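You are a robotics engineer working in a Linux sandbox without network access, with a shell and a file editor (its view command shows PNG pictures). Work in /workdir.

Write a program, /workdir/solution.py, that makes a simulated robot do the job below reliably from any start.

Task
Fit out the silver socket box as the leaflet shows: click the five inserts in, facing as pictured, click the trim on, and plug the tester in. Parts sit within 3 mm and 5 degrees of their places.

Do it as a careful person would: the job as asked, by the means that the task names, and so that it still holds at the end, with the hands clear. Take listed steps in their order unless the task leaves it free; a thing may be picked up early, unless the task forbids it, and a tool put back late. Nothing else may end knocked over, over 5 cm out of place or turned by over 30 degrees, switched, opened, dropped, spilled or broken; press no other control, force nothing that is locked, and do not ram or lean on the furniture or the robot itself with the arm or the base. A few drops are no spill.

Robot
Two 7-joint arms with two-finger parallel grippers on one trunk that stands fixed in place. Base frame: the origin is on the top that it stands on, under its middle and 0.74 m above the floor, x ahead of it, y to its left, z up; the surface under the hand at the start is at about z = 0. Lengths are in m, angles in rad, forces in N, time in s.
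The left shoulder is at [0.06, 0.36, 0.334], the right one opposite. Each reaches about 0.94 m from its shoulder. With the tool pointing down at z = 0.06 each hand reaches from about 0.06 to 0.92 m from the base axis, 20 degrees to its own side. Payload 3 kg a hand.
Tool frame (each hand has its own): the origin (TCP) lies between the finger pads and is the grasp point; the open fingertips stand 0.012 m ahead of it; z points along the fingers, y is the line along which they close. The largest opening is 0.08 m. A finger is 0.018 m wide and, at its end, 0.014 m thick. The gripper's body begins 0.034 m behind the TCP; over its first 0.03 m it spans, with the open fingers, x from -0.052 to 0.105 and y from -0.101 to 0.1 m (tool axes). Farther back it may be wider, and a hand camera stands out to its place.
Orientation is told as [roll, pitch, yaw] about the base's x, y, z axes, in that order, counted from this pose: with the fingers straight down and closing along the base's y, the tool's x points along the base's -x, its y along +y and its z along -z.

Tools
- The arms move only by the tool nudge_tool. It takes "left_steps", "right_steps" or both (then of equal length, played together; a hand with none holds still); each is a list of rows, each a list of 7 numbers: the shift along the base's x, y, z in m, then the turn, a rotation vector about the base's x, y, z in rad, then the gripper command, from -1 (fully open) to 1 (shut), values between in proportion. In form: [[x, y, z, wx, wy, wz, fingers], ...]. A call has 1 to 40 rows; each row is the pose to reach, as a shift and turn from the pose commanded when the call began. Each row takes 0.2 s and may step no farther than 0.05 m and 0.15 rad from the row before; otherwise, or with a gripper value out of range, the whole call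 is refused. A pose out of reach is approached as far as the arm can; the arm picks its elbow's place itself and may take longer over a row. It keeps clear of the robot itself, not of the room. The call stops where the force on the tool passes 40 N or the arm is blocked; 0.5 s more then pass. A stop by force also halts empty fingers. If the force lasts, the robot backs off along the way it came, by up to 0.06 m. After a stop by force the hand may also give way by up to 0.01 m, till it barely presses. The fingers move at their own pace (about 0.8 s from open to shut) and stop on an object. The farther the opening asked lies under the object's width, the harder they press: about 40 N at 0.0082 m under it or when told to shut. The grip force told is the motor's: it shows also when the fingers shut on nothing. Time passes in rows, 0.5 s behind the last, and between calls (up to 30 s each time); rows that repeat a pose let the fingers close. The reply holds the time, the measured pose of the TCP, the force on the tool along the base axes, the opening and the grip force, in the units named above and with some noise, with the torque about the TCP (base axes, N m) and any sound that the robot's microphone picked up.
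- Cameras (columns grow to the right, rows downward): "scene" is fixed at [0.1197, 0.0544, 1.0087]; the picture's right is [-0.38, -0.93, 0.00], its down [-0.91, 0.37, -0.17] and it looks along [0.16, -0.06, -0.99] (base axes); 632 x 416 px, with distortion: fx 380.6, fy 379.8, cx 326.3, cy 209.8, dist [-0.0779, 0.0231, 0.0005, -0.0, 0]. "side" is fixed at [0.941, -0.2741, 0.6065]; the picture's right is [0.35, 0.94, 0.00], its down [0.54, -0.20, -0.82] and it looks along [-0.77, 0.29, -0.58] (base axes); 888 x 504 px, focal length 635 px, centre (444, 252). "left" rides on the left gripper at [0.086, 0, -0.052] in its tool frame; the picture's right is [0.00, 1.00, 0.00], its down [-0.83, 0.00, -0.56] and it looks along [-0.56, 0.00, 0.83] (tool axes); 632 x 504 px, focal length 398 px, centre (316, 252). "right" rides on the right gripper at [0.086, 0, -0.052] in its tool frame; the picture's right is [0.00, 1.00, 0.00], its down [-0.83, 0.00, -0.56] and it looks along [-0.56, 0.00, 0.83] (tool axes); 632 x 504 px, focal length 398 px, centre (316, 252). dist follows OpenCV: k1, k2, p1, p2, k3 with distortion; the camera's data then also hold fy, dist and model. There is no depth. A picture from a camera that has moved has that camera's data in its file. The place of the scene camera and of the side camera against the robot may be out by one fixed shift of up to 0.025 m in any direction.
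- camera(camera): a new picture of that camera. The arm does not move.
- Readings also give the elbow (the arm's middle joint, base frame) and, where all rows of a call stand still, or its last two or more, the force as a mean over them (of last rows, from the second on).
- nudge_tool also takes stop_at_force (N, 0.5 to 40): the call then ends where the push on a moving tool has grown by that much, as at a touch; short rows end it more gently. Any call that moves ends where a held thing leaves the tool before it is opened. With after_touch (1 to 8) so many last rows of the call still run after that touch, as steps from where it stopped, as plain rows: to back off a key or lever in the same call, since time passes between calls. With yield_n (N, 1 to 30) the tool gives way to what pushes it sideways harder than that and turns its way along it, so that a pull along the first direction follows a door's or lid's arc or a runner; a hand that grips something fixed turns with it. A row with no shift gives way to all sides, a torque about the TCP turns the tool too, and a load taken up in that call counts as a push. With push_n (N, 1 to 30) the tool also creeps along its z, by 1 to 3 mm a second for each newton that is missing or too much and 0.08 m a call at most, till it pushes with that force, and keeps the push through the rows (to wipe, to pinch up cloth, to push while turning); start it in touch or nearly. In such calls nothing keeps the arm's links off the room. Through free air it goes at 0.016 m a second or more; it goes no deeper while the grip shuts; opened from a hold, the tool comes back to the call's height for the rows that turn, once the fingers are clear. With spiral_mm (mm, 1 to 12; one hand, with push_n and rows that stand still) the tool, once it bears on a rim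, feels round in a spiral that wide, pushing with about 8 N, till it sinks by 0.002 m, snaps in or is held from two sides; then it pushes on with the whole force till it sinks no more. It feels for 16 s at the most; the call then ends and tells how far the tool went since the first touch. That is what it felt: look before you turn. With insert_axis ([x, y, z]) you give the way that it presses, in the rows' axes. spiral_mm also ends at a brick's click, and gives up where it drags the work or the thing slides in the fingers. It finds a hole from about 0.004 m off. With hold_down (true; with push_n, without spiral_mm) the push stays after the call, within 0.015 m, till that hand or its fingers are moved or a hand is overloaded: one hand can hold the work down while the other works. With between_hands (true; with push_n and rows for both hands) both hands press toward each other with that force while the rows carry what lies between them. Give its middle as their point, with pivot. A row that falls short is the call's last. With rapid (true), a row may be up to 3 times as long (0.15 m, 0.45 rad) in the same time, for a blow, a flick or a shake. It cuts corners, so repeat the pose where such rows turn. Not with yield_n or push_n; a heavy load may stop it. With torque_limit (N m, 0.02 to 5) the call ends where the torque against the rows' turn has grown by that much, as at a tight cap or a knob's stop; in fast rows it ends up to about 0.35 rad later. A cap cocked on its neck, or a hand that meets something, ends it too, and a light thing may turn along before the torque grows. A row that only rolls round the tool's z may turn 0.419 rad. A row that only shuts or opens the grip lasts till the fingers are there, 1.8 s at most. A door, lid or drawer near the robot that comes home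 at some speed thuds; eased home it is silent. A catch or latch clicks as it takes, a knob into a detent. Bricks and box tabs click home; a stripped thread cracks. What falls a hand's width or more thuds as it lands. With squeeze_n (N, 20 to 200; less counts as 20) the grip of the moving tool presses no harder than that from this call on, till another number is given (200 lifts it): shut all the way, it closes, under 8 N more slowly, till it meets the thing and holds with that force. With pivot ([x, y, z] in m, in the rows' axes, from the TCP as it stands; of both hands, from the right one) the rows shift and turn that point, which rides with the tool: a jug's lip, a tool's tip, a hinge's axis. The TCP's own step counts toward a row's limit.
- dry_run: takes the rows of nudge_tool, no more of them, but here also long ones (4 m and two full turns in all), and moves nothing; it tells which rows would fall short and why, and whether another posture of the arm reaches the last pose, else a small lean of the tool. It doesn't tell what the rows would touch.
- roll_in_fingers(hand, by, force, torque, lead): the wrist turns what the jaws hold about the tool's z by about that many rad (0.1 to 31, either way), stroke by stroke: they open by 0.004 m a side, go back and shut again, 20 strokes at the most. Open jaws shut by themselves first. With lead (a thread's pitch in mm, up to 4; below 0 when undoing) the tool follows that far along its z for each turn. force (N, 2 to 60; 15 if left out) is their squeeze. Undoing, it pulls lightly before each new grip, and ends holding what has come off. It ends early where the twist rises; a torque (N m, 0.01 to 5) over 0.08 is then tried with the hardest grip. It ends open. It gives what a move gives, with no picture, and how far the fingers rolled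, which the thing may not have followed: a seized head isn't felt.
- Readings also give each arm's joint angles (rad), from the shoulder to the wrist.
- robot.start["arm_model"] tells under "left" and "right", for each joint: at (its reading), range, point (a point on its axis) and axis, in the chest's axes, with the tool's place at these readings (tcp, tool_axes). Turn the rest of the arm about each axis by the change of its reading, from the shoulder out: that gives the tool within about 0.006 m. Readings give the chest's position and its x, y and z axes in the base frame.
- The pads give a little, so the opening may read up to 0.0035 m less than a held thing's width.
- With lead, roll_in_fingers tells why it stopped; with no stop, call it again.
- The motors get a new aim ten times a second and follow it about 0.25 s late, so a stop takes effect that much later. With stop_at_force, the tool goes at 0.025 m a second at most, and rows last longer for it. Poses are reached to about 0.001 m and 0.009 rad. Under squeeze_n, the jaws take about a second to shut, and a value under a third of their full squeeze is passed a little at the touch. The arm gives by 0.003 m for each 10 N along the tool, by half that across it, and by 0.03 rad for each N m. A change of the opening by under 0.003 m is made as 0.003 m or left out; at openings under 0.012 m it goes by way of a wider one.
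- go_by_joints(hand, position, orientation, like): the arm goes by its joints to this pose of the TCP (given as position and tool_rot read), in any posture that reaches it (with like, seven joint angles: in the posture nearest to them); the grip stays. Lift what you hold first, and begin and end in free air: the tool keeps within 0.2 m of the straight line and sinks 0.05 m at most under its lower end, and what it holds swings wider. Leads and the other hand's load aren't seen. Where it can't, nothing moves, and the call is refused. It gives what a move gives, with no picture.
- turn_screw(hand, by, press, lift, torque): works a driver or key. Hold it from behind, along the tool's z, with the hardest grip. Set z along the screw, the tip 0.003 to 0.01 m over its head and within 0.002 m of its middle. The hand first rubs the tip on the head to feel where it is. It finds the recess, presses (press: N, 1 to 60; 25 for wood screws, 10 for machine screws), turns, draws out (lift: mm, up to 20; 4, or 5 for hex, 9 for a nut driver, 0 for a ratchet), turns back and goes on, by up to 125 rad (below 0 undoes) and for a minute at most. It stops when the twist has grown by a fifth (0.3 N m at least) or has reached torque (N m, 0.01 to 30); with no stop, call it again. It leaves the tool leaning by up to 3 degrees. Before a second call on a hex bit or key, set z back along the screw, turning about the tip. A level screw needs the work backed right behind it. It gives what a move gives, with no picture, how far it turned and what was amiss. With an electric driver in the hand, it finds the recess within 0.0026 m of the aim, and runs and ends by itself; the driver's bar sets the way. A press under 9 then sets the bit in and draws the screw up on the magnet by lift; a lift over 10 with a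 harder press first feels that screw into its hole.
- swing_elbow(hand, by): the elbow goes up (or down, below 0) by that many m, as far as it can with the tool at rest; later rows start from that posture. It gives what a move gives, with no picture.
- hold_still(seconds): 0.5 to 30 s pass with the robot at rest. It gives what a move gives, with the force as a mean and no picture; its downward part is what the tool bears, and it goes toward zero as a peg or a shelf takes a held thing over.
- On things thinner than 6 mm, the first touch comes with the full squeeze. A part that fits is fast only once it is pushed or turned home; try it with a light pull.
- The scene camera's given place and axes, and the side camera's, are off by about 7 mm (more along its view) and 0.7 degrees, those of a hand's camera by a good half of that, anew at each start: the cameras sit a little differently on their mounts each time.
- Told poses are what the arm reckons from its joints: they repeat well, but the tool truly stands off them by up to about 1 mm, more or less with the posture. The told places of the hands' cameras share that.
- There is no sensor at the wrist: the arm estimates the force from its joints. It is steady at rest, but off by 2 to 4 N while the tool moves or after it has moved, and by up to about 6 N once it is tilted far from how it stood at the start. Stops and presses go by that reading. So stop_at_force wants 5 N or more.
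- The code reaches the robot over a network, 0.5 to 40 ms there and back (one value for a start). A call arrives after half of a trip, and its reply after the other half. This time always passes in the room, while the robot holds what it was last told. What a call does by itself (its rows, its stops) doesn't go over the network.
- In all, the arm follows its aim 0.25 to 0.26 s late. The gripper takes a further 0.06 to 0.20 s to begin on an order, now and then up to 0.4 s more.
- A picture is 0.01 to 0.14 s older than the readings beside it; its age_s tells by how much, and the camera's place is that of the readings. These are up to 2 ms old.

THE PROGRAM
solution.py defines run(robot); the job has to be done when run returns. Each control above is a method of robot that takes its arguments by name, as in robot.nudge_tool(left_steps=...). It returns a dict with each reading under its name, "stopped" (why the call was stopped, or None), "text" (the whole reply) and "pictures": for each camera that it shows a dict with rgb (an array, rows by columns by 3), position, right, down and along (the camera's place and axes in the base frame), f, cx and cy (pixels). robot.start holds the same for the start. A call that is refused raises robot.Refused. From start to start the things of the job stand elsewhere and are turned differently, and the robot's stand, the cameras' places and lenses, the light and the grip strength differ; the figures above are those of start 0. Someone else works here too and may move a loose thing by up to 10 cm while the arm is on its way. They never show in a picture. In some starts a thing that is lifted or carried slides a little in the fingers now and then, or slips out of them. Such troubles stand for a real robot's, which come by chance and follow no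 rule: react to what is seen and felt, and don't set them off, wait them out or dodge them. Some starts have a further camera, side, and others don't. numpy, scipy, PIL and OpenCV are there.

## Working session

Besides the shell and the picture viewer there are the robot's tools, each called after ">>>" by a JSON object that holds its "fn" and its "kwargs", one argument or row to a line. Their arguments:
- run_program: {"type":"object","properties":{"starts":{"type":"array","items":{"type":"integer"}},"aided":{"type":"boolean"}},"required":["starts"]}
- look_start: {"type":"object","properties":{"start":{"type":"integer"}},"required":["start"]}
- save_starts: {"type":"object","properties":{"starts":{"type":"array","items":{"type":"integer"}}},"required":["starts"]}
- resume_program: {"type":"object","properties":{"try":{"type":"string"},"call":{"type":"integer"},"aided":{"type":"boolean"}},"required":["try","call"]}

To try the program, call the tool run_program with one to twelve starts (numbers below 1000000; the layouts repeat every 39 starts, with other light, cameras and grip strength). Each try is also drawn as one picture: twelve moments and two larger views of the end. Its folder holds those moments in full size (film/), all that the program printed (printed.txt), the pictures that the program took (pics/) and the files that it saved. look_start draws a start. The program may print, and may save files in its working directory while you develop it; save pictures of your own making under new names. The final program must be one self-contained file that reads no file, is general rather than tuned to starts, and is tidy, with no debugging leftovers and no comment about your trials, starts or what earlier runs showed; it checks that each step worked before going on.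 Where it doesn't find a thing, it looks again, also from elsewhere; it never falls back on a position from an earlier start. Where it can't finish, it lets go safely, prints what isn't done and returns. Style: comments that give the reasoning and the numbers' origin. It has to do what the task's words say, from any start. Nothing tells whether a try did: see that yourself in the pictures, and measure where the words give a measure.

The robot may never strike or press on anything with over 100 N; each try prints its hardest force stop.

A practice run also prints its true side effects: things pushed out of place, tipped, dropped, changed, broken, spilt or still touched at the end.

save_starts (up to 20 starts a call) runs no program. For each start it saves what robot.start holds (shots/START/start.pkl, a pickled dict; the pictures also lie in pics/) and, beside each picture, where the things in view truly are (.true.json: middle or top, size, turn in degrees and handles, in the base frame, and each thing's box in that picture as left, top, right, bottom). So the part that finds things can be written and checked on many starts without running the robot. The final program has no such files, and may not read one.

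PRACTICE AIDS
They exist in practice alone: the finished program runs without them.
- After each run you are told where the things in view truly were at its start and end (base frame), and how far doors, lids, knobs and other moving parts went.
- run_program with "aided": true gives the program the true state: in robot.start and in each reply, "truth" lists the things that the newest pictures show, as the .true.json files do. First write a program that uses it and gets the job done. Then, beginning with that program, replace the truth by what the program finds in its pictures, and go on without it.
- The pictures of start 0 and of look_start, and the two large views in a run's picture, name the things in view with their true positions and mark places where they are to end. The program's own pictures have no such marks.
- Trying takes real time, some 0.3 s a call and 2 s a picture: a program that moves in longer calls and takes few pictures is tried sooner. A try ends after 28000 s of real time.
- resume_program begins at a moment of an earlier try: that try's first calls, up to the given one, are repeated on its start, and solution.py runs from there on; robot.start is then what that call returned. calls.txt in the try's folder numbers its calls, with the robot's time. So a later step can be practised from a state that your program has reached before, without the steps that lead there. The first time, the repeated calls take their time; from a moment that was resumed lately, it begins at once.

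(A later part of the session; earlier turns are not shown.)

>>> {"fn": "run_program", "kwargs": {
  "starts": [3904,3905,3906,3907,3908,3909,3910,3911,3912,3913,3914,3915]
}}

```text
start 3904: the program ran to its end; ended at 688 s after 327 calls; force stops 0; side effects: none; picture: runs/044_start3904/film.png
truly, at the start (base frame, m): red breaker insert middle [0.135, 0.1, 0.019], turned -150.0 degrees; white socket insert middle [0.143, 0.195, 0.019], turned 170.0 degrees; black socket insert middle [0.256, -0.27, 0.019], turned -165.0 degrees; blue charger insert middle [0.419, 0.32, 0.019], turned 44.0 degrees; green network insert middle [0.217, 0.052, 0.019], turned -154.0 degrees; black trim frame middle [0.425, 0.025, 0.016], turned -81.0 degrees; yellow socket tester middle [0.156, -0.139, 0.018], turned -24.0 degrees; socket box leaflet middle [0.595, 0.21, 0.133], turned -90.0 degrees; trim rest middle [0.425, 0.025, 0.006], turned -81.0 degrees; tester stand middle [0.245, -0.095, 0.013], turned -90.0 degrees
truly, at the end (base frame, m): red breaker insert middle [0.3, 0.229, 0.031], turned -90.0 degrees; white socket insert middle [0.3, 0.177, 0.031], turned 90.0 degrees; black socket insert middle [0.3, 0.125, 0.031], turned 90.0 degrees; blue charger insert middle [0.3, 0.073, 0.031], turned -90.0 degrees; green network insert middle [0.3, 0.021, 0.031], turned -90.0 degrees; black trim frame middle [0.3, 0.125, 0.046], turned -90.0 degrees; yellow socket tester middle [0.3, 0.177, 0.059], turned -90.0 degrees; socket box leaflet middle [0.595, 0.21, 0.133], turned -90.0 degrees
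trim: it left the fingers
trim: it left the fingers
trim: it left the fingers
All parts are fitted.

start 3905: the program ran to its end; ended at 716 s after 346 calls; force stops 0; side effects: none; picture: runs/044_start3905/film.png
truly, at the start (base frame, m): red breaker insert middle [0.237, -0.129, 0.019], turned 43.0 degrees; white socket insert middle [0.191, 0.378, 0.019], turned -178.0 degrees; black socket insert middle [0.458, 0.078, 0.019], turned 6.0 degrees; blue charger insert middle [0.361, 0.341, 0.019], turned 105.0 degrees; green network insert middle [0.294, 0.418, 0.019], turned 98.0 degrees; black trim frame middle [0.35, 0.087, 0.016], turned -97.0 degrees; yellow socket tester middle [0.101, 0.011, 0.018], turned -46.0 degrees; socket box leaflet middle [0.614, 0.273, 0.133], turned -88.0 degrees; trim rest middle [0.35, 0.087, 0.006], turned -97.0 degrees; keypad lock leaflet middle [0.9, -0.025, 0.133], turned 90.0 degrees
truly, at the end (base frame, m): red breaker insert middle [0.25, 0.279, 0.031], turned -90.0 degrees; white socket insert middle [0.25, 0.227, 0.031], turned 90.0 degrees; black socket insert middle [0.25, 0.175, 0.031], turned 90.0 degrees; blue charger insert middle [0.25, 0.123, 0.031], turned -90.0 degrees; green network insert middle [0.25, 0.071, 0.031], turned -90.0 degrees; black trim frame middle [0.25, 0.175, 0.046], turned -90.0 degrees; yellow socket tester middle [0.25, 0.227, 0.059], turned -90.0 degrees; socket box leaflet middle [0.614, 0.273, 0.133], turned -88.0 degrees
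red insert: no way to carry it
trim: it does not lie as it did
trim: it does not enter its seat
All parts are fitted.

start 3906: the program ran to its end; ended at 557 s after 272 calls; force stops 0; side effects: none; picture: runs/044_start3906/film.png
truly, at the start (base frame, m): red breaker insert middle [0.255, -0.256, 0.019], turned -156.0 degrees; white socket insert middle [0.221, 0.242, 0.019], turned 159.0 degrees; black socket insert middle [0.102, -0.009, 0.019], turned -176.0 degrees; blue charger insert middle [0.116, 0.085, 0.019], turned 111.0 degrees; green network insert middle [0.432, 0.338, 0.019], turned 85.0 degrees; black trim frame middle [0.434, -0.04, 0.016], turned -92.0 degrees; yellow socket tester middle [0.138, -0.176, 0.018], turned -103.0 degrees; socket box leaflet middle [0.606, -0.004, 0.133], turned -96.0 degrees; trim rest middle [0.434, -0.04, 0.006], turned -92.0 degrees
truly, at the end (base frame, m): red breaker insert middle [0.3, 0.079, 0.031], turned -90.0 degrees; white socket insert middle [0.3, 0.027, 0.031], turned 90.0 degrees; black socket insert middle [0.3, -0.025, 0.031], turned -90.0 degrees; blue charger insert middle [0.3, -0.077, 0.031], turned -90.0 degrees; green network insert middle [0.3, -0.129, 0.031], turned -90.0 degrees; black trim frame middle [0.3, -0.025, 0.046], turned -90.0 degrees; yellow socket tester middle [0.3, 0.027, 0.059], turned -90.0 degrees
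blue insert: things do not lie as they did
All parts are fitted.

start 3907: the program ran to its end; ended at 515 s after 253 calls; force stops 0; side effects: none; picture: runs/044_start3907/film.png
truly, at the start (base frame, m): red breaker insert middle [0.373, -0.25, 0.019], turned -125.0 degrees; white socket insert middle [0.336, 0.351, 0.019], turned -59.0 degrees; black socket insert middle [0.155, -0.048, 0.019], turned -95.0 degrees; blue charger insert middle [0.25, 0.269, 0.019], turned -8.0 degrees; green network insert middle [0.224, 0.048, 0.019], turned 40.0 degrees; black trim frame middle [0.391, 0.009, 0.016], turned -96.0 degrees; yellow socket tester middle [0.21, -0.252, 0.018], turned 87.0 degrees; socket box leaflet middle [0.605, 0.075, 0.133], turned -80.0 degrees; trim rest middle [0.391, 0.009, 0.006], turned -96.0 degrees; tester stand middle [0.245, -0.145, 0.013], turned -90.0 degrees
truly, at the end (base frame, m): red breaker insert middle [0.3, 0.179, 0.031], turned -90.0 degrees; white socket insert middle [0.3, 0.127, 0.031], turned -90.0 degrees; black socket insert middle [0.3, 0.075, 0.031], turned -90.0 degrees; blue charger insert middle [0.3, 0.023, 0.031], turned -90.0 degrees; green network insert middle [0.3, -0.029, 0.031], turned -90.0 degrees; black trim frame middle [0.3, 0.075, 0.046], turned -90.0 degrees; yellow socket tester middle [0.3, 0.127, 0.059], turned -90.0 degrees
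All parts are fitted.

start 3908: the program ran to its end; ended at 608 s after 298 calls; force stops 0; side effects: none; picture: runs/044_start3908/film.png
truly, at the start (base frame, m): red breaker insert middle [0.193, 0.011, 0.019], turned -163.0 degrees; white socket insert middle [0.196, -0.145, 0.019], turned -1.0 degrees; black socket insert middle [0.393, -0.175, 0.019], turned 87.0 degrees; blue charger insert middle [0.262, 0.259, 0.019], turned -112.0 degrees; green network insert middle [0.083, 0.218, 0.019], turned 70.0 degrees; black trim frame middle [0.396, 0.068, 0.016], turned -85.0 degrees; yellow socket tester middle [0.09, -0.108, 0.018], turned 39.0 degrees; socket box leaflet middle [0.639, -0.001, 0.133], turned -98.0 degrees; tester stand middle [0.245, -0.245, 0.013], turned -90.0 degrees; trim rest middle [0.396, 0.068, 0.006], turned -85.0 degrees
truly, at the end (base frame, m): red breaker insert middle [0.3, 0.079, 0.031], turned -90.0 degrees; white socket insert middle [0.3, 0.027, 0.031], turned -90.0 degrees; black socket insert middle [0.3, -0.025, 0.031], turned 90.0 degrees; blue charger insert middle [0.3, -0.077, 0.031], turned -90.0 degrees; green network insert middle [0.3, -0.129, 0.031], turned -90.0 degrees; black trim frame middle [0.3, -0.025, 0.046], turned -90.0 degrees; yellow socket tester middle [0.3, 0.027, 0.059], turned -90.0 degrees
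white insert: things do not lie as they did
tester: held like this it cannot be let go
All parts are fitted.

start 3909: the program ran to its end; ended at 589 s after 281 calls; force stops 0; side effects: none; picture: runs/044_start3909/film.png
truly, at the start (base frame, m): red breaker insert middle [0.217, -0.275, 0.019], turned -102.0 degrees; white socket insert middle [0.206, -0.002, 0.019], turned -125.0 degrees; black socket insert middle [0.196, -0.117, 0.019], turned -116.0 degrees; blue charger insert middle [0.432, 0.249, 0.019], turned -95.0 degrees; green network insert middle [0.216, 0.275, 0.019], turned -29.0 degrees; black trim frame middle [0.409, 0.053, 0.016], turned -92.0 degrees; yellow socket tester middle [0.041, -0.181, 0.018], turned -113.0 degrees; socket box leaflet middle [0.583, -0.07, 0.133], turned -96.0 degrees; trim rest middle [0.409, 0.053, 0.006], turned -92.0 degrees; tester stand middle [0.245, -0.195, 0.013], turned -90.0 degrees
truly, at the end (base frame, m): red breaker insert middle [0.3, 0.129, 0.031], turned -90.0 degrees; white socket insert middle [0.3, 0.077, 0.031], turned -90.0 degrees; black socket insert middle [0.3, 0.025, 0.031], turned -90.0 degrees; blue charger insert middle [0.3, -0.027, 0.031], turned -90.0 degrees; green network insert middle [0.3, -0.079, 0.031], turned -90.0 degrees; black trim frame middle [0.3, 0.025, 0.046], turned -90.0 degrees; yellow socket tester middle [0.3, 0.077, 0.059], turned -90.0 degrees
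blue insert: it left the fingers
All parts are fitted.

start 3910: the program ran to its end; ended at 585 s after 280 calls; force stops 0; side effects: none; picture: runs/044_start3910/film.png
truly, at the start (base frame, m): red breaker insert middle [0.419, -0.475, 0.019], turned 47.0 degrees; white socket insert middle [0.161, 0.052, 0.019], turned 106.0 degrees; black socket insert middle [0.177, -0.199, 0.019], turned -68.0 degrees; blue charger insert middle [0.461, 0.201, 0.019], turned 131.0 degrees; green network insert middle [0.207, 0.241, 0.019], turned 15.0 degrees; black trim frame middle [0.422, -0.014, 0.016], turned -104.0 degrees; yellow socket tester middle [0.356, -0.352, 0.018], turned -161.0 degrees; socket box leaflet middle [0.64, -0.178, 0.133], turned -95.0 degrees; trim rest middle [0.422, -0.014, 0.006], turned -104.0 degrees; tester stand middle [0.245, -0.345, 0.013], turned -90.0 degrees
truly, at the end (base frame, m): red breaker insert middle [0.3, -0.021, 0.031], turned -90.0 degrees; white socket insert middle [0.3, -0.073, 0.031], turned 90.0 degrees; black socket insert middle [0.3, -0.125, 0.031], turned -90.0 degrees; blue charger insert middle [0.3, -0.177, 0.031], turned -90.0 degrees; green network insert middle [0.3, -0.229, 0.031], turned -90.0 degrees; black trim frame middle [0.3, -0.125, 0.046], turned -90.0 degrees; yellow socket tester middle [0.3, -0.073, 0.059], turned -90.0 degrees; tester stand middle [0.245, -0.345, 0.013], turned -90.0 degrees
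All parts are fitted.

start 3911: the program ran to its end; ended at 521 s after 259 calls; force stops 0; side effects: none; picture: runs/044_start3911/film.png
truly, at the start (base frame, m): red breaker insert middle [0.126, -0.089, 0.019], turned -93.0 degrees; white socket insert middle [0.523, 0.285, 0.019], turned -107.0 degrees; black socket insert middle [0.428, -0.231, 0.019], turned 175.0 degrees; blue charger insert middle [0.211, 0.124, 0.019], turned -102.0 degrees; green network insert middle [0.199, 0.252, 0.019], turned -172.0 degrees; black trim frame middle [0.39, 0.05, 0.016], turned -79.0 degrees; yellow socket tester middle [0.294, -0.209, 0.02], turned -177.0 degrees; socket box leaflet middle [0.621, 0.002, 0.133], turned -96.0 degrees; trim rest middle [0.39, 0.05, 0.006], turned -79.0 degrees; tester stand middle [0.245, -0.245, 0.013], turned -90.0 degrees
truly, at the end (base frame, m): red breaker insert middle [0.3, 0.079, 0.031], turned -90.0 degrees; white socket insert middle [0.3, 0.027, 0.031], turned -90.0 degrees; black socket insert middle [0.3, -0.025, 0.031], turned -90.0 degrees; blue charger insert middle [0.3, -0.077, 0.031], turned -90.0 degrees; green network insert middle [0.3, -0.129, 0.031], turned -90.0 degrees; black trim frame middle [0.3, -0.025, 0.046], turned -90.0 degrees; yellow socket tester middle [0.3, 0.027, 0.059], turned -90.0 degrees
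tester: things do not lie as they did
All parts are fitted.

start 3912: the program ran to its end; ended at 593 s after 281 calls; force stops 0; side effects: none; picture: runs/044_start3912/film.png
truly, at the start (base frame, m): red breaker insert middle [0.102, -0.191, 0.019], turned -33.0 degrees; white socket insert middle [0.243, 0.059, 0.019], turned 99.0 degrees; black socket insert middle [0.351, -0.188, 0.019], turned -73.0 degrees; blue charger insert middle [0.067, 0.189, 0.019], turned 79.0 degrees; green network insert middle [0.303, 0.313, 0.019], turned 168.0 degrees; black trim frame middle [0.406, 0.132, 0.016], turned -95.0 degrees; yellow socket tester middle [0.167, 0.194, 0.018], turned -74.0 degrees; socket box leaflet middle [0.579, 0.161, 0.133], turned -95.0 degrees; trim rest middle [0.406, 0.132, 0.006], turned -95.0 degrees; keypad lock leaflet middle [0.95, -0.125, 0.133], turned 90.0 degrees
truly, at the end (base frame, m): red breaker insert middle [0.3, 0.179, 0.031], turned -90.0 degrees; white socket insert middle [0.3, 0.127, 0.031], turned 90.0 degrees; black socket insert middle [0.3, 0.075, 0.031], turned -90.0 degrees; blue charger insert middle [0.3, 0.023, 0.031], turned -90.0 degrees; green network insert middle [0.3, -0.029, 0.031], turned -90.0 degrees; black trim frame middle [0.3, 0.075, 0.046], turned -90.0 degrees; yellow socket tester middle [0.3, 0.127, 0.059], turned -90.0 degrees
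white insert: things do not lie as they did
All parts are fitted.

start 3913: the program ran to its end; ended at 647 s after 324 calls; force stops 0; side effects: none; picture: runs/044_start3913/film.png
truly, at the start (base frame, m): red breaker insert middle [0.135, 0.016, 0.019], turned 114.0 degrees; white socket insert middle [0.194, 0.293, 0.019], turned -161.0 degrees; black socket insert middle [0.274, -0.128, 0.019], turned -82.0 degrees; blue charger insert middle [0.235, 0.393, 0.019], turned -152.0 degrees; green network insert middle [0.193, 0.204, 0.019], turned -176.0 degrees; black trim frame middle [0.341, 0.19, 0.016], turned -89.0 degrees; yellow socket tester middle [0.328, -0.039, 0.018], turned 147.0 degrees; socket box leaflet middle [0.633, 0.13, 0.133], turned -90.0 degrees; keypad lock leaflet middle [0.9, -0.075, 0.133], turned 90.0 degrees; trim rest middle [0.341, 0.19, 0.006], turned -89.0 degrees
truly, at the end (base frame, m): red breaker insert middle [0.25, 0.229, 0.031], turned -90.0 degrees; white socket insert middle [0.25, 0.177, 0.031], turned -90.0 degrees; black socket insert middle [0.25, 0.125, 0.031], turned -90.0 degrees; blue charger insert middle [0.25, 0.073, 0.031], turned -90.0 degrees; green network insert middle [0.25, 0.021, 0.031], turned -90.0 degrees; black trim frame middle [0.25, 0.125, 0.046], turned -90.0 degrees; yellow socket tester middle [0.25, 0.177, 0.059], turned -90.0 degrees
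red insert: it left the fingers
blue insert: it cannot be made out between the fingers
trim: it left the fingers
tester: it left the fingers
All parts are fitted.

start 3914: the program ran to its end; ended at 574 s after 278 calls; force stops 0; side effects: none; picture: runs/044_start3914/film.png
truly, at the start (base frame, m): red breaker insert middle [0.175, -0.064, 0.019], turned -123.0 degrees; white socket insert middle [0.398, 0.194, 0.019], turned 50.0 degrees; black socket insert middle [0.152, -0.201, 0.019], turned 31.0 degrees; blue charger insert middle [0.159, 0.237, 0.019], turned 94.0 degrees; green network insert middle [0.285, 0.188, 0.019], turned -103.0 degrees; black trim frame middle [0.376, -0.048, 0.016], turned -90.0 degrees; yellow socket tester middle [0.153, 0.054, 0.018], turned 73.0 degrees; socket box leaflet middle [0.624, -0.127, 0.133], turned -80.0 degrees; trim rest middle [0.376, -0.048, 0.006], turned -90.0 degrees; tester stand middle [0.245, -0.245, 0.013], turned -90.0 degrees
truly, at the end (base frame, m): red breaker insert middle [0.3, 0.079, 0.031], turned -90.0 degrees; white socket insert middle [0.3, 0.027, 0.031], turned 90.0 degrees; black socket insert middle [0.3, -0.025, 0.031], turned 90.0 degrees; blue charger insert middle [0.3, -0.077, 0.031], turned -90.0 degrees; green network insert middle [0.3, -0.129, 0.031], turned -90.0 degrees; black trim frame middle [0.3, -0.025, 0.046], turned -90.0 degrees; yellow socket tester middle [0.3, 0.027, 0.059], turned -90.0 degrees
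All parts are fitted.

start 3915: the program ran to its end; ended at 565 s after 276 calls; force stops 0; side effects: none; picture: runs/044_start3915/film.png
truly, at the start (base frame, m): red breaker insert middle [0.413, -0.353, 0.019], turned -169.0 degrees; white socket insert middle [0.169, 0.098, 0.019], turned 148.0 degrees; black socket insert middle [0.131, -0.134, 0.019], turned -140.0 degrees; blue charger insert middle [0.275, 0.192, 0.019], turned 167.0 degrees; green network insert middle [0.396, 0.259, 0.019], turned 166.0 degrees; black trim frame middle [0.401, -0.089, 0.016], turned -87.0 degrees; yellow socket tester middle [0.156, -0.045, 0.018], turned -55.0 degrees; socket box leaflet middle [0.642, -0.042, 0.133], turned -92.0 degrees; tester stand middle [0.245, -0.245, 0.013], turned -90.0 degrees; trim rest middle [0.401, -0.089, 0.006], turned -87.0 degrees
truly, at the end (base frame, m): red breaker insert middle [0.3, 0.079, 0.031], turned -90.0 degrees; white socket insert middle [0.3, 0.027, 0.031], turned 90.0 degrees; black socket insert middle [0.3, -0.025, 0.031], turned -90.0 degrees; blue charger insert middle [0.3, -0.077, 0.031], turned -90.0 degrees; green network insert middle [0.3, -0.129, 0.031], turned -90.0 degrees; black trim frame middle [0.3, -0.025, 0.046], turned -90.0 degrees; yellow socket tester middle [0.3, 0.027, 0.059], turned -90.0 degrees
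All parts are fitted.
```

```bash
cd /workdir && cat dev/build.sh && ls runs | tail -30 && grep -c HEARD runs/044_*/log.txt
```

```text
#!/bin/sh
cd /workdir/dev
if [ "$1" = final ]; then cat parts/*.py > ../solution.py; else cat parts/*.py debug.py $1 > ../solution.py; fi
python -m py_compile ../solution.py && wc -l ../solution.py; date
041_start132
041_start133
041_start134
041_start135
041_start136
042_start135
043_start137
043_start138
043_start139
043_start140
043_start141
043_start142
043_start143
043_start144
043_start3900
043_start3901
043_start3902
043_start3903
044_start3904
044_start3905
044_start3906
044_start3907
044_start3908
044_start3909
044_start3910
044_start3911
044_start3912
044_start3913
044_start3914
044_start3915
runs/044_start3904/log.txt:7
runs/044_start3905/log.txt:7
runs/044_start3906/log.txt:7
runs/044_start3907/log.txt:7
runs/044_start3908/log.txt:7
runs/044_start3909/log.txt:7
runs/044_start3910/log.txt:7
runs/044_start3911/log.txt:7
runs/044_start3912/log.txt:7
runs/044_start3913/log.txt:7
runs/044_start3914/log.txt:7
runs/044_start3915/log.txt:7
```

```bash
cd /workdir && wc -l dev/parts/* && diff -r dev/parts dev/parts_v6 && echo same
```

```text
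   128 dev/parts/a_head.py
   252 dev/parts/b_shapes.py
   586 dev/parts/c_vision.py
   131 dev/parts/d_arm.py
   485 dev/parts/e_plan.py
   124 dev/parts/f_body.py
   487 dev/parts/g_job.py
  2193 total
same
```

```bash
cd /workdir && cat dev/parts/a_head.py dev/parts/b_shapes.py
```

```text
"""Fit out the socket box: five inserts, the trim frame, then the tester.

Every thing is known by its shape and is found by fitting that shape to the edges in the hand
cameras' pictures. A planner picks hand, grip and path against a model of the arms and of what
was seen. Each step is checked by sight and touch and is repeated where it did not take.

Poses are 4 x 4 matrices in the base frame; lengths are in m unless they are multiplied by MM.
"""
import copy
import itertools
from collections import Counter, namedtuple

import cv2
import numpy as np
from scipy.spatial.transform import Rotation

MM = 0.001
DEG = np.pi / 180
X, Y, Z = np.eye(3)
HANDS = ("left", "right")
SIDE = {"left": 1, "right": -1}
# The tool's axes at roll = pitch = yaw = 0, and the hand camera's place and view in them.
DOWN = np.diag([-1.0, 1.0, -1.0])
CAMERA_AT = np.array([0.086, 0, -0.052])
CAMERA_ALONG = np.array([-0.5625, 0, 0.8268])


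# ---------------------------------------------------------------------------------- geometry

def turn(vector):
    return Rotation.from_rotvec(vector).as_matrix()


def turn_vector(matrix):
    return Rotation.from_matrix(matrix).as_rotvec()


def unit(v):
    return v / np.maximum(np.linalg.norm(v, axis=-1, keepdims=True), 1e-12)


def pose_at(position=(0, 0, 0), axes=np.eye(3)):
    pose = np.eye(4)
    pose[:3, :3], pose[:3, 3] = axes, position
    return pose


def inverse(pose):
    return pose_at(-pose[:3, 3] @ pose[:3, :3], pose[:3, :3].T)


def shifted(pose, shift):
    return pose_at(pose[:3, 3] + shift, pose[:3, :3])


def backed(tool, distance):
    """The tool pose drawn back along its fingers."""
    return shifted(tool, -distance * tool[:3, 2])


def transform(pose, points):
    """Points (n x 3) under one pose or under a stack of poses."""
    return points @ np.swapaxes(pose[..., :3, :3], -1, -2) + pose[..., None, :3, 3]


def offset(start, end):
    """Shift and rotation vector, in base axes, that take one pose to another."""
    return np.r_[end[:3, 3] - start[:3, 3], turn_vector(end[:3, :3] @ start[:3, :3].T)]


def stepped(pose, step):
    return pose_at(pose[:3, 3] + step[:3], turn(step[3:]) @ pose[:3, :3])


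def near(a, b, distance, angle):
    step = offset(a, b)
    return np.linalg.norm(step[:3]) <= distance and np.linalg.norm(step[3:]) <= angle


def line(start, step, count):
    """Evenly spaced poses from just after start to start + step."""
    steps = np.outer(np.arange(1, count + 1) / count, step)
    poses = np.tile(start, (count, 1, 1))
    poses[:, :3, :3] = turn(steps[:, 3:]) @ start[:3, :3]
    poses[:, :3, 3] += steps[:, :3]
    return poses


def grid(*axes):
    return np.array(list(itertools.product(*axes)), float)


class Solids:
    """A set of cuboids, each given as (pose, low corner, high corner) and maybe a padding."""

    def __init__(self, cuboids):
        self.cuboids = [(*cuboid, 0)[:4] for cuboid in cuboids]
        self.axes = np.array([p[:3, :3] for p, *_ in self.cuboids]).reshape(-1, 3, 3)
        self.middle = np.array([p[:3, 3] @ p[:3, :3] + np.add(lo, hi) / 2
                                for p, lo, hi, _ in self.cuboids]).reshape(-1, 1, 3)
        self.half = np.array([np.subtract(hi, lo) / 2
                              for _, lo, hi, _ in self.cuboids]).reshape(-1, 1, 3)
        self.padding = np.array([cuboid[3] for cuboid in self.cuboids])

    def distance(self, points):
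        """Signed distance from each point to the nearest cuboid."""
        flat = points.reshape(-1, 3).T
        nearest = np.full(flat.shape[1], np.inf)
        for axes, middle, half, padding in zip(self.axes, self.middle, self.half, self.padding):
            beyond = np.abs(axes.T @ flat - middle.T) - half.T
            outside = np.sqrt((np.maximum(beyond, 0) ** 2).sum(0))
            nearest = np.minimum(nearest, outside + np.minimum(beyond.max(0), 0) - padding)
        return nearest.reshape(points.shape[:-1])

    def near(self, point, radius):
        """Only the cuboids within the radius of the point."""
        beyond = np.abs(point @ self.axes - self.middle[:, 0]) - self.half[:, 0]
        return Solids(itertools.compress(self.cuboids, beyond.max(1) < radius + self.padding))

    def hide(self, points, eye):
        """Which points have a cuboid between them and the eye (the slab test)."""
        start = points @ self.axes - self.middle
        way = (eye - points) @ self.axes + 1e-12
        a, b = (-self.half - start) / way, (self.half - start) / way
        enter, leave = np.minimum(a, b).max(-1), np.maximum(a, b).min(-1)
        return ((enter < leave) & (leave > 0) & (enter < 1)).any(0)


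# ------------------------------------------------------------------------------------ shapes
# Sizes are the parts' own, in mm. Each part's axes are those of the leaflet's view from above:
# x to the right, y away from the reader, z up.

# For each colour, the mix of red, green and blue that drops where an area of that colour ends.
# The mixes for hues add up to nothing, so shadows on the grey bench leave no edge in them.
CHANNELS = {"light": (0.33, 0.33, 0.33), "dark": (-0.33, -0.33, -0.33), "red": (1, -0.5, -0.5),
            "green": (-0.7, 1, -0.3), "blue": (-0.7, -0.3, 1), "yellow": (0.6, 0.4, -1),
            "wood": (0.8, 0.2, -1), "any": (0.33, 0.33, 0.33)}
COLOURS = list(CHANNELS)
MIXES = np.array(list(CHANNELS.values()), np.float32)
ANY = COLOURS.index("any")      # for edges that may rise or drop, as on bare metal
# Hue and its tolerance (degrees), and the saturation from which on the colour is certain.
HUES = {"red": (0, 18, 0.4), "green": (140, 35, 0.35), "blue": (222, 20, 0.5),
        "yellow": (43, 12, 0.66), "wood": (32, 12, 0.3)}

# An OUTLINE shows only where the surface turns away from the camera; a BORDER parts two colours
# on one face; a STROKE is a thin printed line.
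OUTLINE, BORDER, STROKE = range(3)
EDGE = np.dtype([("point", float, 3), ("along", float, 3), ("face", float, 3),
                 ("other", float, 3), ("radius", float), ("colour", int), ("kind", int),
                 ("detail", bool)])
PATCH = np.dtype([("point", float, 3), ("face", float, 3), ("colour", int)])


def rectangle(x0, x1, y0, y1):
    return np.array([[x0, y0], [x1, y0], [x1, y1], [x0, y1]], float)


def circle(x, y, radius):
    count = int(np.clip(2 * radius, 8, 24))
    angles = np.arange(count) * 2 * np.pi / count
    return [x, y] + radius / np.cos(np.pi / count) * np.c_[np.cos(angles), np.sin(angles)]


class Shape:
    """A thing as cuboids (its bulk) and as sample points of its edges and colours (its look)."""

    def __init__(self, colour, spacing=4, ups=(Z,), twofold=True):
        self.colour, self.spacing = colour, spacing
        self.ups = np.array(ups)        # the own directions that can point up when it lies at rest
        self.twofold = twofold          # it is the same after half a turn about its z
        self.cuboids = []
        self.edges, self.patches = np.zeros(0, EDGE), np.zeros(0, PATCH)

    def edge(self, a, b, face, other, colour, kind=OUTLINE, radius=0.0, detail=False):
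        a, b = np.array(a, float), np.array(b, float)
        count = max(1, int(np.linalg.norm(b - a) / self.spacing))
        self.edges = np.append(self.edges, np.array(
            [((a + (b - a) * k / (count + 1)) * MM, unit(b - a), face, other, radius * MM,
              COLOURS.index(colour), kind, detail) for k in range(1, count + 1)], EDGE))

    def paint(self, points, face, colour):
        self.patches = np.append(self.patches, np.array(
            [(p * MM, face, COLOURS.index(colour)) for p in points], PATCH))

    def bulk(self, low, high):
        self.cuboids.append((np.multiply(low, MM), np.multiply(high, MM)))

    def walls(self, corners, bottom, top, colour, radius=0.0):
        """The outline of an upright prism; corners run anticlockwise, or clockwise for a hole."""
        normals = unit(np.cross(np.c_[np.roll(corners, -1, 0) - corners, np.zeros(4)], Z))
        for k, (a, b) in enumerate(zip(corners, np.roll(corners, -1, 0))):
            self.edge([*a, top], [*b, top], Z, normals[k], colour, radius=radius)
            self.edge([*a, bottom], [*b, bottom], -Z, normals[k], colour, radius=radius)
            if np.cross(normals[k - 1], normals[k])[2] > 0:
                self.edge([*a, bottom], [*a, top], normals[k - 1], normals[k], colour,
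                          radius=radius)

    def block(self, low, high, colour, radius=0.0):
        self.bulk(low, high)
        a, b = np.add(low, radius), np.subtract(high, radius)
        self.walls(rectangle(a[0], b[0], a[1], b[1]), a[2], b[2], colour, radius)
        counts = np.maximum(1, np.subtract(high, low) // 8).astype(int)
        spans = [lo + (hi - lo) * (np.arange(n) + 0.5) / n for lo, hi, n in zip(low, high, counts)]
        for axis in range(3):
            for sign, level in ((-1, low[axis]), (1, high[axis])):
                points = grid(*spans[:axis], [level], *spans[axis + 1:])
                self.paint(points, sign * np.eye(3)[axis], colour)

    def mark(self, corners, level, colour, kind=BORDER, proud=0.35):
        """Something printed on, or cut into, the top face."""
        level += proud
        for a, b in zip(corners, np.roll(corners, -1, 0)):
            outward = unit(np.cross([*(b - a), 0], Z))
            self.edge([*a, level], [*b, level], Z, outward, colour, kind, detail=True)
        if kind == BORDER:
            covered = [p["face"][2] > 0 and cv2.pointPolygonTest(
                corners.astype(np.float32), tuple(p["point"][:2] / MM), True) > -1
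                for p in self.patches]
            self.patches = self.patches[~np.array(covered, bool)]

    def in_hand(self):
        """The same shape on any ground and in the hand's shadow, where white looks grey."""
        shape = copy.deepcopy(self)
        shape.edges["colour"][shape.edges["kind"] == OUTLINE] = ANY
        shape.patches["colour"][shape.patches["colour"] == COLOURS.index("light")] = ANY
        return shape

    def placed(self, pose, grow=0.0):
        return [(pose, low - grow, high + grow) for low, high in self.cuboids]

    def corners(self):
        return np.vstack([grid(*zip(low, high)) for low, high in self.cuboids])

    def resting(self, place, axes, floor=0.0):
        """The pose with these axes whose lowest corner is on the floor."""
        return pose_at([*place[:2], floor - (self.corners() @ axes[2]).min()], axes)

    def bottom(self, pose):
        return transform(pose, self.corners())[:, 2].min()

    def nearest_up(self, pose):
        return self.ups[(self.ups @ pose[2, :3]).argmax()]

    def lean(self, pose):
        return np.arccos(min(self.nearest_up(pose) @ pose[2, :3], 1))


# An insert lies 4 degrees aslant on its sides, as its face plate is wider than its body.
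FLANKS = unit(np.array([X, -X, Y, -Y]) + 0.068 * Z)


def insert_shape(colour, marks, twofold=False):
    shape = Shape(colour, ups=(Z, *FLANKS, -Z), twofold=twofold)
    shape.block((-22.42, -22.42, 11), (22.42, 22.42, 19), colour, radius=0.8)
    shape.block((-20.38, -20.38, -19), (20.38, 20.38, 11), "dark", radius=1.1)
    for corners, *look in marks:
        shape.mark(corners, 19, *look)
    return shape


def tester_shape():
    shape = Shape("yellow", ups=(Y, -Y, X, -X, -Z))
    shape.block((-19.8, -17.8, -18.3), (19.8, 17.8, 17.5), "yellow", radius=4)
    for signs, k in itertools.product(grid(*[(-1, 1)] * 3), range(3)):
        corner, (face, a, b) = signs * (15.8, 13.8, 13.9) - 0.4 * Z, np.roll(np.diag(signs), k, 0)
        shape.edge(corner + a - b, corner - a + b, face, unit(a + b), "yellow", radius=4)
    for x in (-9.5, 9.5):
        shape.bulk((x - 2, -2, -37.5), (x + 2, 2, -17.5))
        for side, front in itertools.product((X, -X), (Y, -Y)):
            shape.edge((x, 0, -38), (x, 0, -17.5), side, front, "any", radius=1.9, detail=True)
        # Where the tips end tells best how the tester leans, so they count threefold.
        for side in (X, -X, Y, -Y) * 3:
            tip, along = np.array([x, 0, -35.7]), np.cross(side, Z)
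            shape.edge(tip - along, tip + along, -Z, side, "any", radius=1.9, detail=True)
    for x in (-8.5, 0, 8.5):
        shape.mark(circle(x, 0, 3.07), 17.5, "dark")
    return shape


PITCH = 52          # from bay to bay
BAYS = PITCH * np.arange(-2, 3)


def trim_shape(creases=False):
    """From very close, the creases between its top and the windows' walls show too."""
    shape = Shape("dark", spacing=8)
    shape.walls(rectangle(-134.7, 134.7, -27.85, 27.85), -2.95, 2.95, "dark", radius=1)
    for x in BAYS:
        window = rectangle(x - 23.1, x + 23.1, -23.1, 23.1)
        shape.walls(window[::-1], -3.95, 3.95, "dark")
        if creases:
            shape.mark(window, 3.95, "any", proud=0)
    for y in (-26.1, 26.1):
        shape.bulk((-136, y - 2.9, -4), (136, y + 2.9, 4))
        shape.paint(grid(np.linspace(-130, 130, 16), [y], [4]), Z, "dark")
    for x0, x1 in zip(np.r_[-136, BAYS + 23.2], np.r_[BAYS - 23.2, 136]):
        shape.bulk((x0, -23.2, -4), (x1, 23.2, 4))
        shape.paint(grid([(x0 + x1) / 2], [-12, 0, 12], [4]), Z, "dark")
    return shape


def box_shape():
    """Its origin is the middle of its top face."""
    shape = Shape("light")
    shape.bulk((-146, -30.5, -42), (146, 30.5, 0))
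    shape.bulk((-170, -12, -42), (170, 12, -36))
    for x in BAYS:
        shape.mark(rectangle(x - 20.75, x + 20.75, -20.75, 20.75), 0, "dark", proud=0)
    shape.paint(grid(np.linspace(-130, 130, 11), [-25, 25], [0]), Z, "light")
    shape.paint(grid(BAYS, [-8, 0, 8], [0]), Z, "dark")
    return shape


def stand_shape():
    shape = Shape("wood", spacing=5)
    shape.block((-30, -26, -12.5), (30, 26, 12.5), "wood")
    shape.mark(rectangle(-30, 30, -4.5, 4.5), 12.5, "dark", proud=0)
    return shape


def socket_marks(hole, ring):
    return [(circle(-9.5, 0, hole), "dark"), (circle(9.5, 0, hole), "dark"),
            (circle(0, 0, 18.05), ring, STROKE)]


INSERTS = ("red insert", "white insert", "black insert", "blue insert", "green insert")
PARTS = (*INSERTS, "trim", "tester")    # in the leaflet's order
SHAPES = {
    "red insert": insert_shape("red", [(circle(0, 6, 8), "light", BORDER, 0.9),
                                       (rectangle(-13.35, 13.35, -15.25, -9.65), "light")]),
    "white insert": insert_shape("light", socket_marks(3.2, "dark"), twofold=True),
    "black insert": insert_shape("dark", socket_marks(2.1, "light"), twofold=True),
    "blue insert": insert_shape("blue", [
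        (rectangle(-16.45, -2.95, 3.7, 10.15), "light", STROKE),
        (rectangle(2.95, 16.45, 3.7, 10.15), "light", STROKE),
        (rectangle(-4.55, 4.55, -10.85, -7.4), "light", STROKE)]),
    "green insert": insert_shape("green", [
        (rectangle(-14.1, 14.1, 9.55, 16.7), "light"),
        (np.array([[-7.1, 2.6], [-7.1, -8.75], [-3.05, -8.75], [-3.05, -12.75], [3.05, -12.75],
                   [3.05, -8.75], [7.1, -8.75], [7.1, 2.6]]), "dark")]),
    "tester": tester_shape(), "trim": trim_shape(), "box": box_shape(), "stand": stand_shape()}


def fitted_box(count):
    """The box together with the face plates of its first so many inserts."""
    shape = box_shape()
    for name, x in zip(INSERTS[:count], BAYS):
        shape.bulk((x - 22.5, -22.5, 0), (x + 22.5, 22.5, 8))
        for key in ("edges", "patches"):
            own, added = getattr(shape, key), getattr(SHAPES[name], key).copy()
            added["point"] += np.multiply((x, 0, -11), MM)
            covered = np.abs(own["point"][:, :2] / MM - (x, 0)).max(1) < 22.5
            setattr(shape, key, np.append(own[~covered], added[added["point"][:, 2] > 0]))
    return shape


# How the parts look in the hand. Only the trim is darker than whatever it is carried over.
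HELD = {name: SHAPES[name].in_hand() for name in (*INSERTS, "tester")}
HELD["trim"] = trim_shape(creases=True)
# How far each part goes into or onto its seat, and its points that have to find the way in.
DEPTH = {**dict.fromkeys(INSERTS, 30 * MM), "trim": 8 * MM, "tester": 20 * MM}
LEADING = {**dict.fromkeys(INSERTS, MM * grid((-20, 20), (-20, 20), [-19])),
           "trim": MM * grid((-104, 104), [0], [-4]),
           "tester": MM * grid((-9.5, 9.5), [0], [-37.5])}
BOX_TOP = 42 * MM
REST_TOP = 12 * MM              # of the wooden rest on which the trim is laid out
FACE_TOP = BOX_TOP + 8 * MM     # face plates and trim are equally thick and lie on the box
FACING = turn(-90 * DEG * Z)    # the leaflet's axes for a reader who stands where the robot does

# The leaflet is an A3 board that leans back at 62 degrees. It is located, as an obstacle, by its
# step numbers and drawings: mm to the right of its middle and up from its foot.
LEAN = turn(62 * DEG * X)
INK = MM * np.array(
    [(x, 259, 0) for x in (-190, -110, -53, -30, 50, 106, 130, 187)]
    + [(x, 204, 0) for x in (-157, -77, 82, 163)]
    + [(x, 126, 0) for x in (-190, -132, -110, -29, 29)]
    + [(-157, 66, 0), (4, 69, 0), (61, 77, 0), (86, 73, 0), (111, 68, 0)]
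    + [(x, 67, 0) for x in (141, 166, 191)]) @ LEAN.T
```

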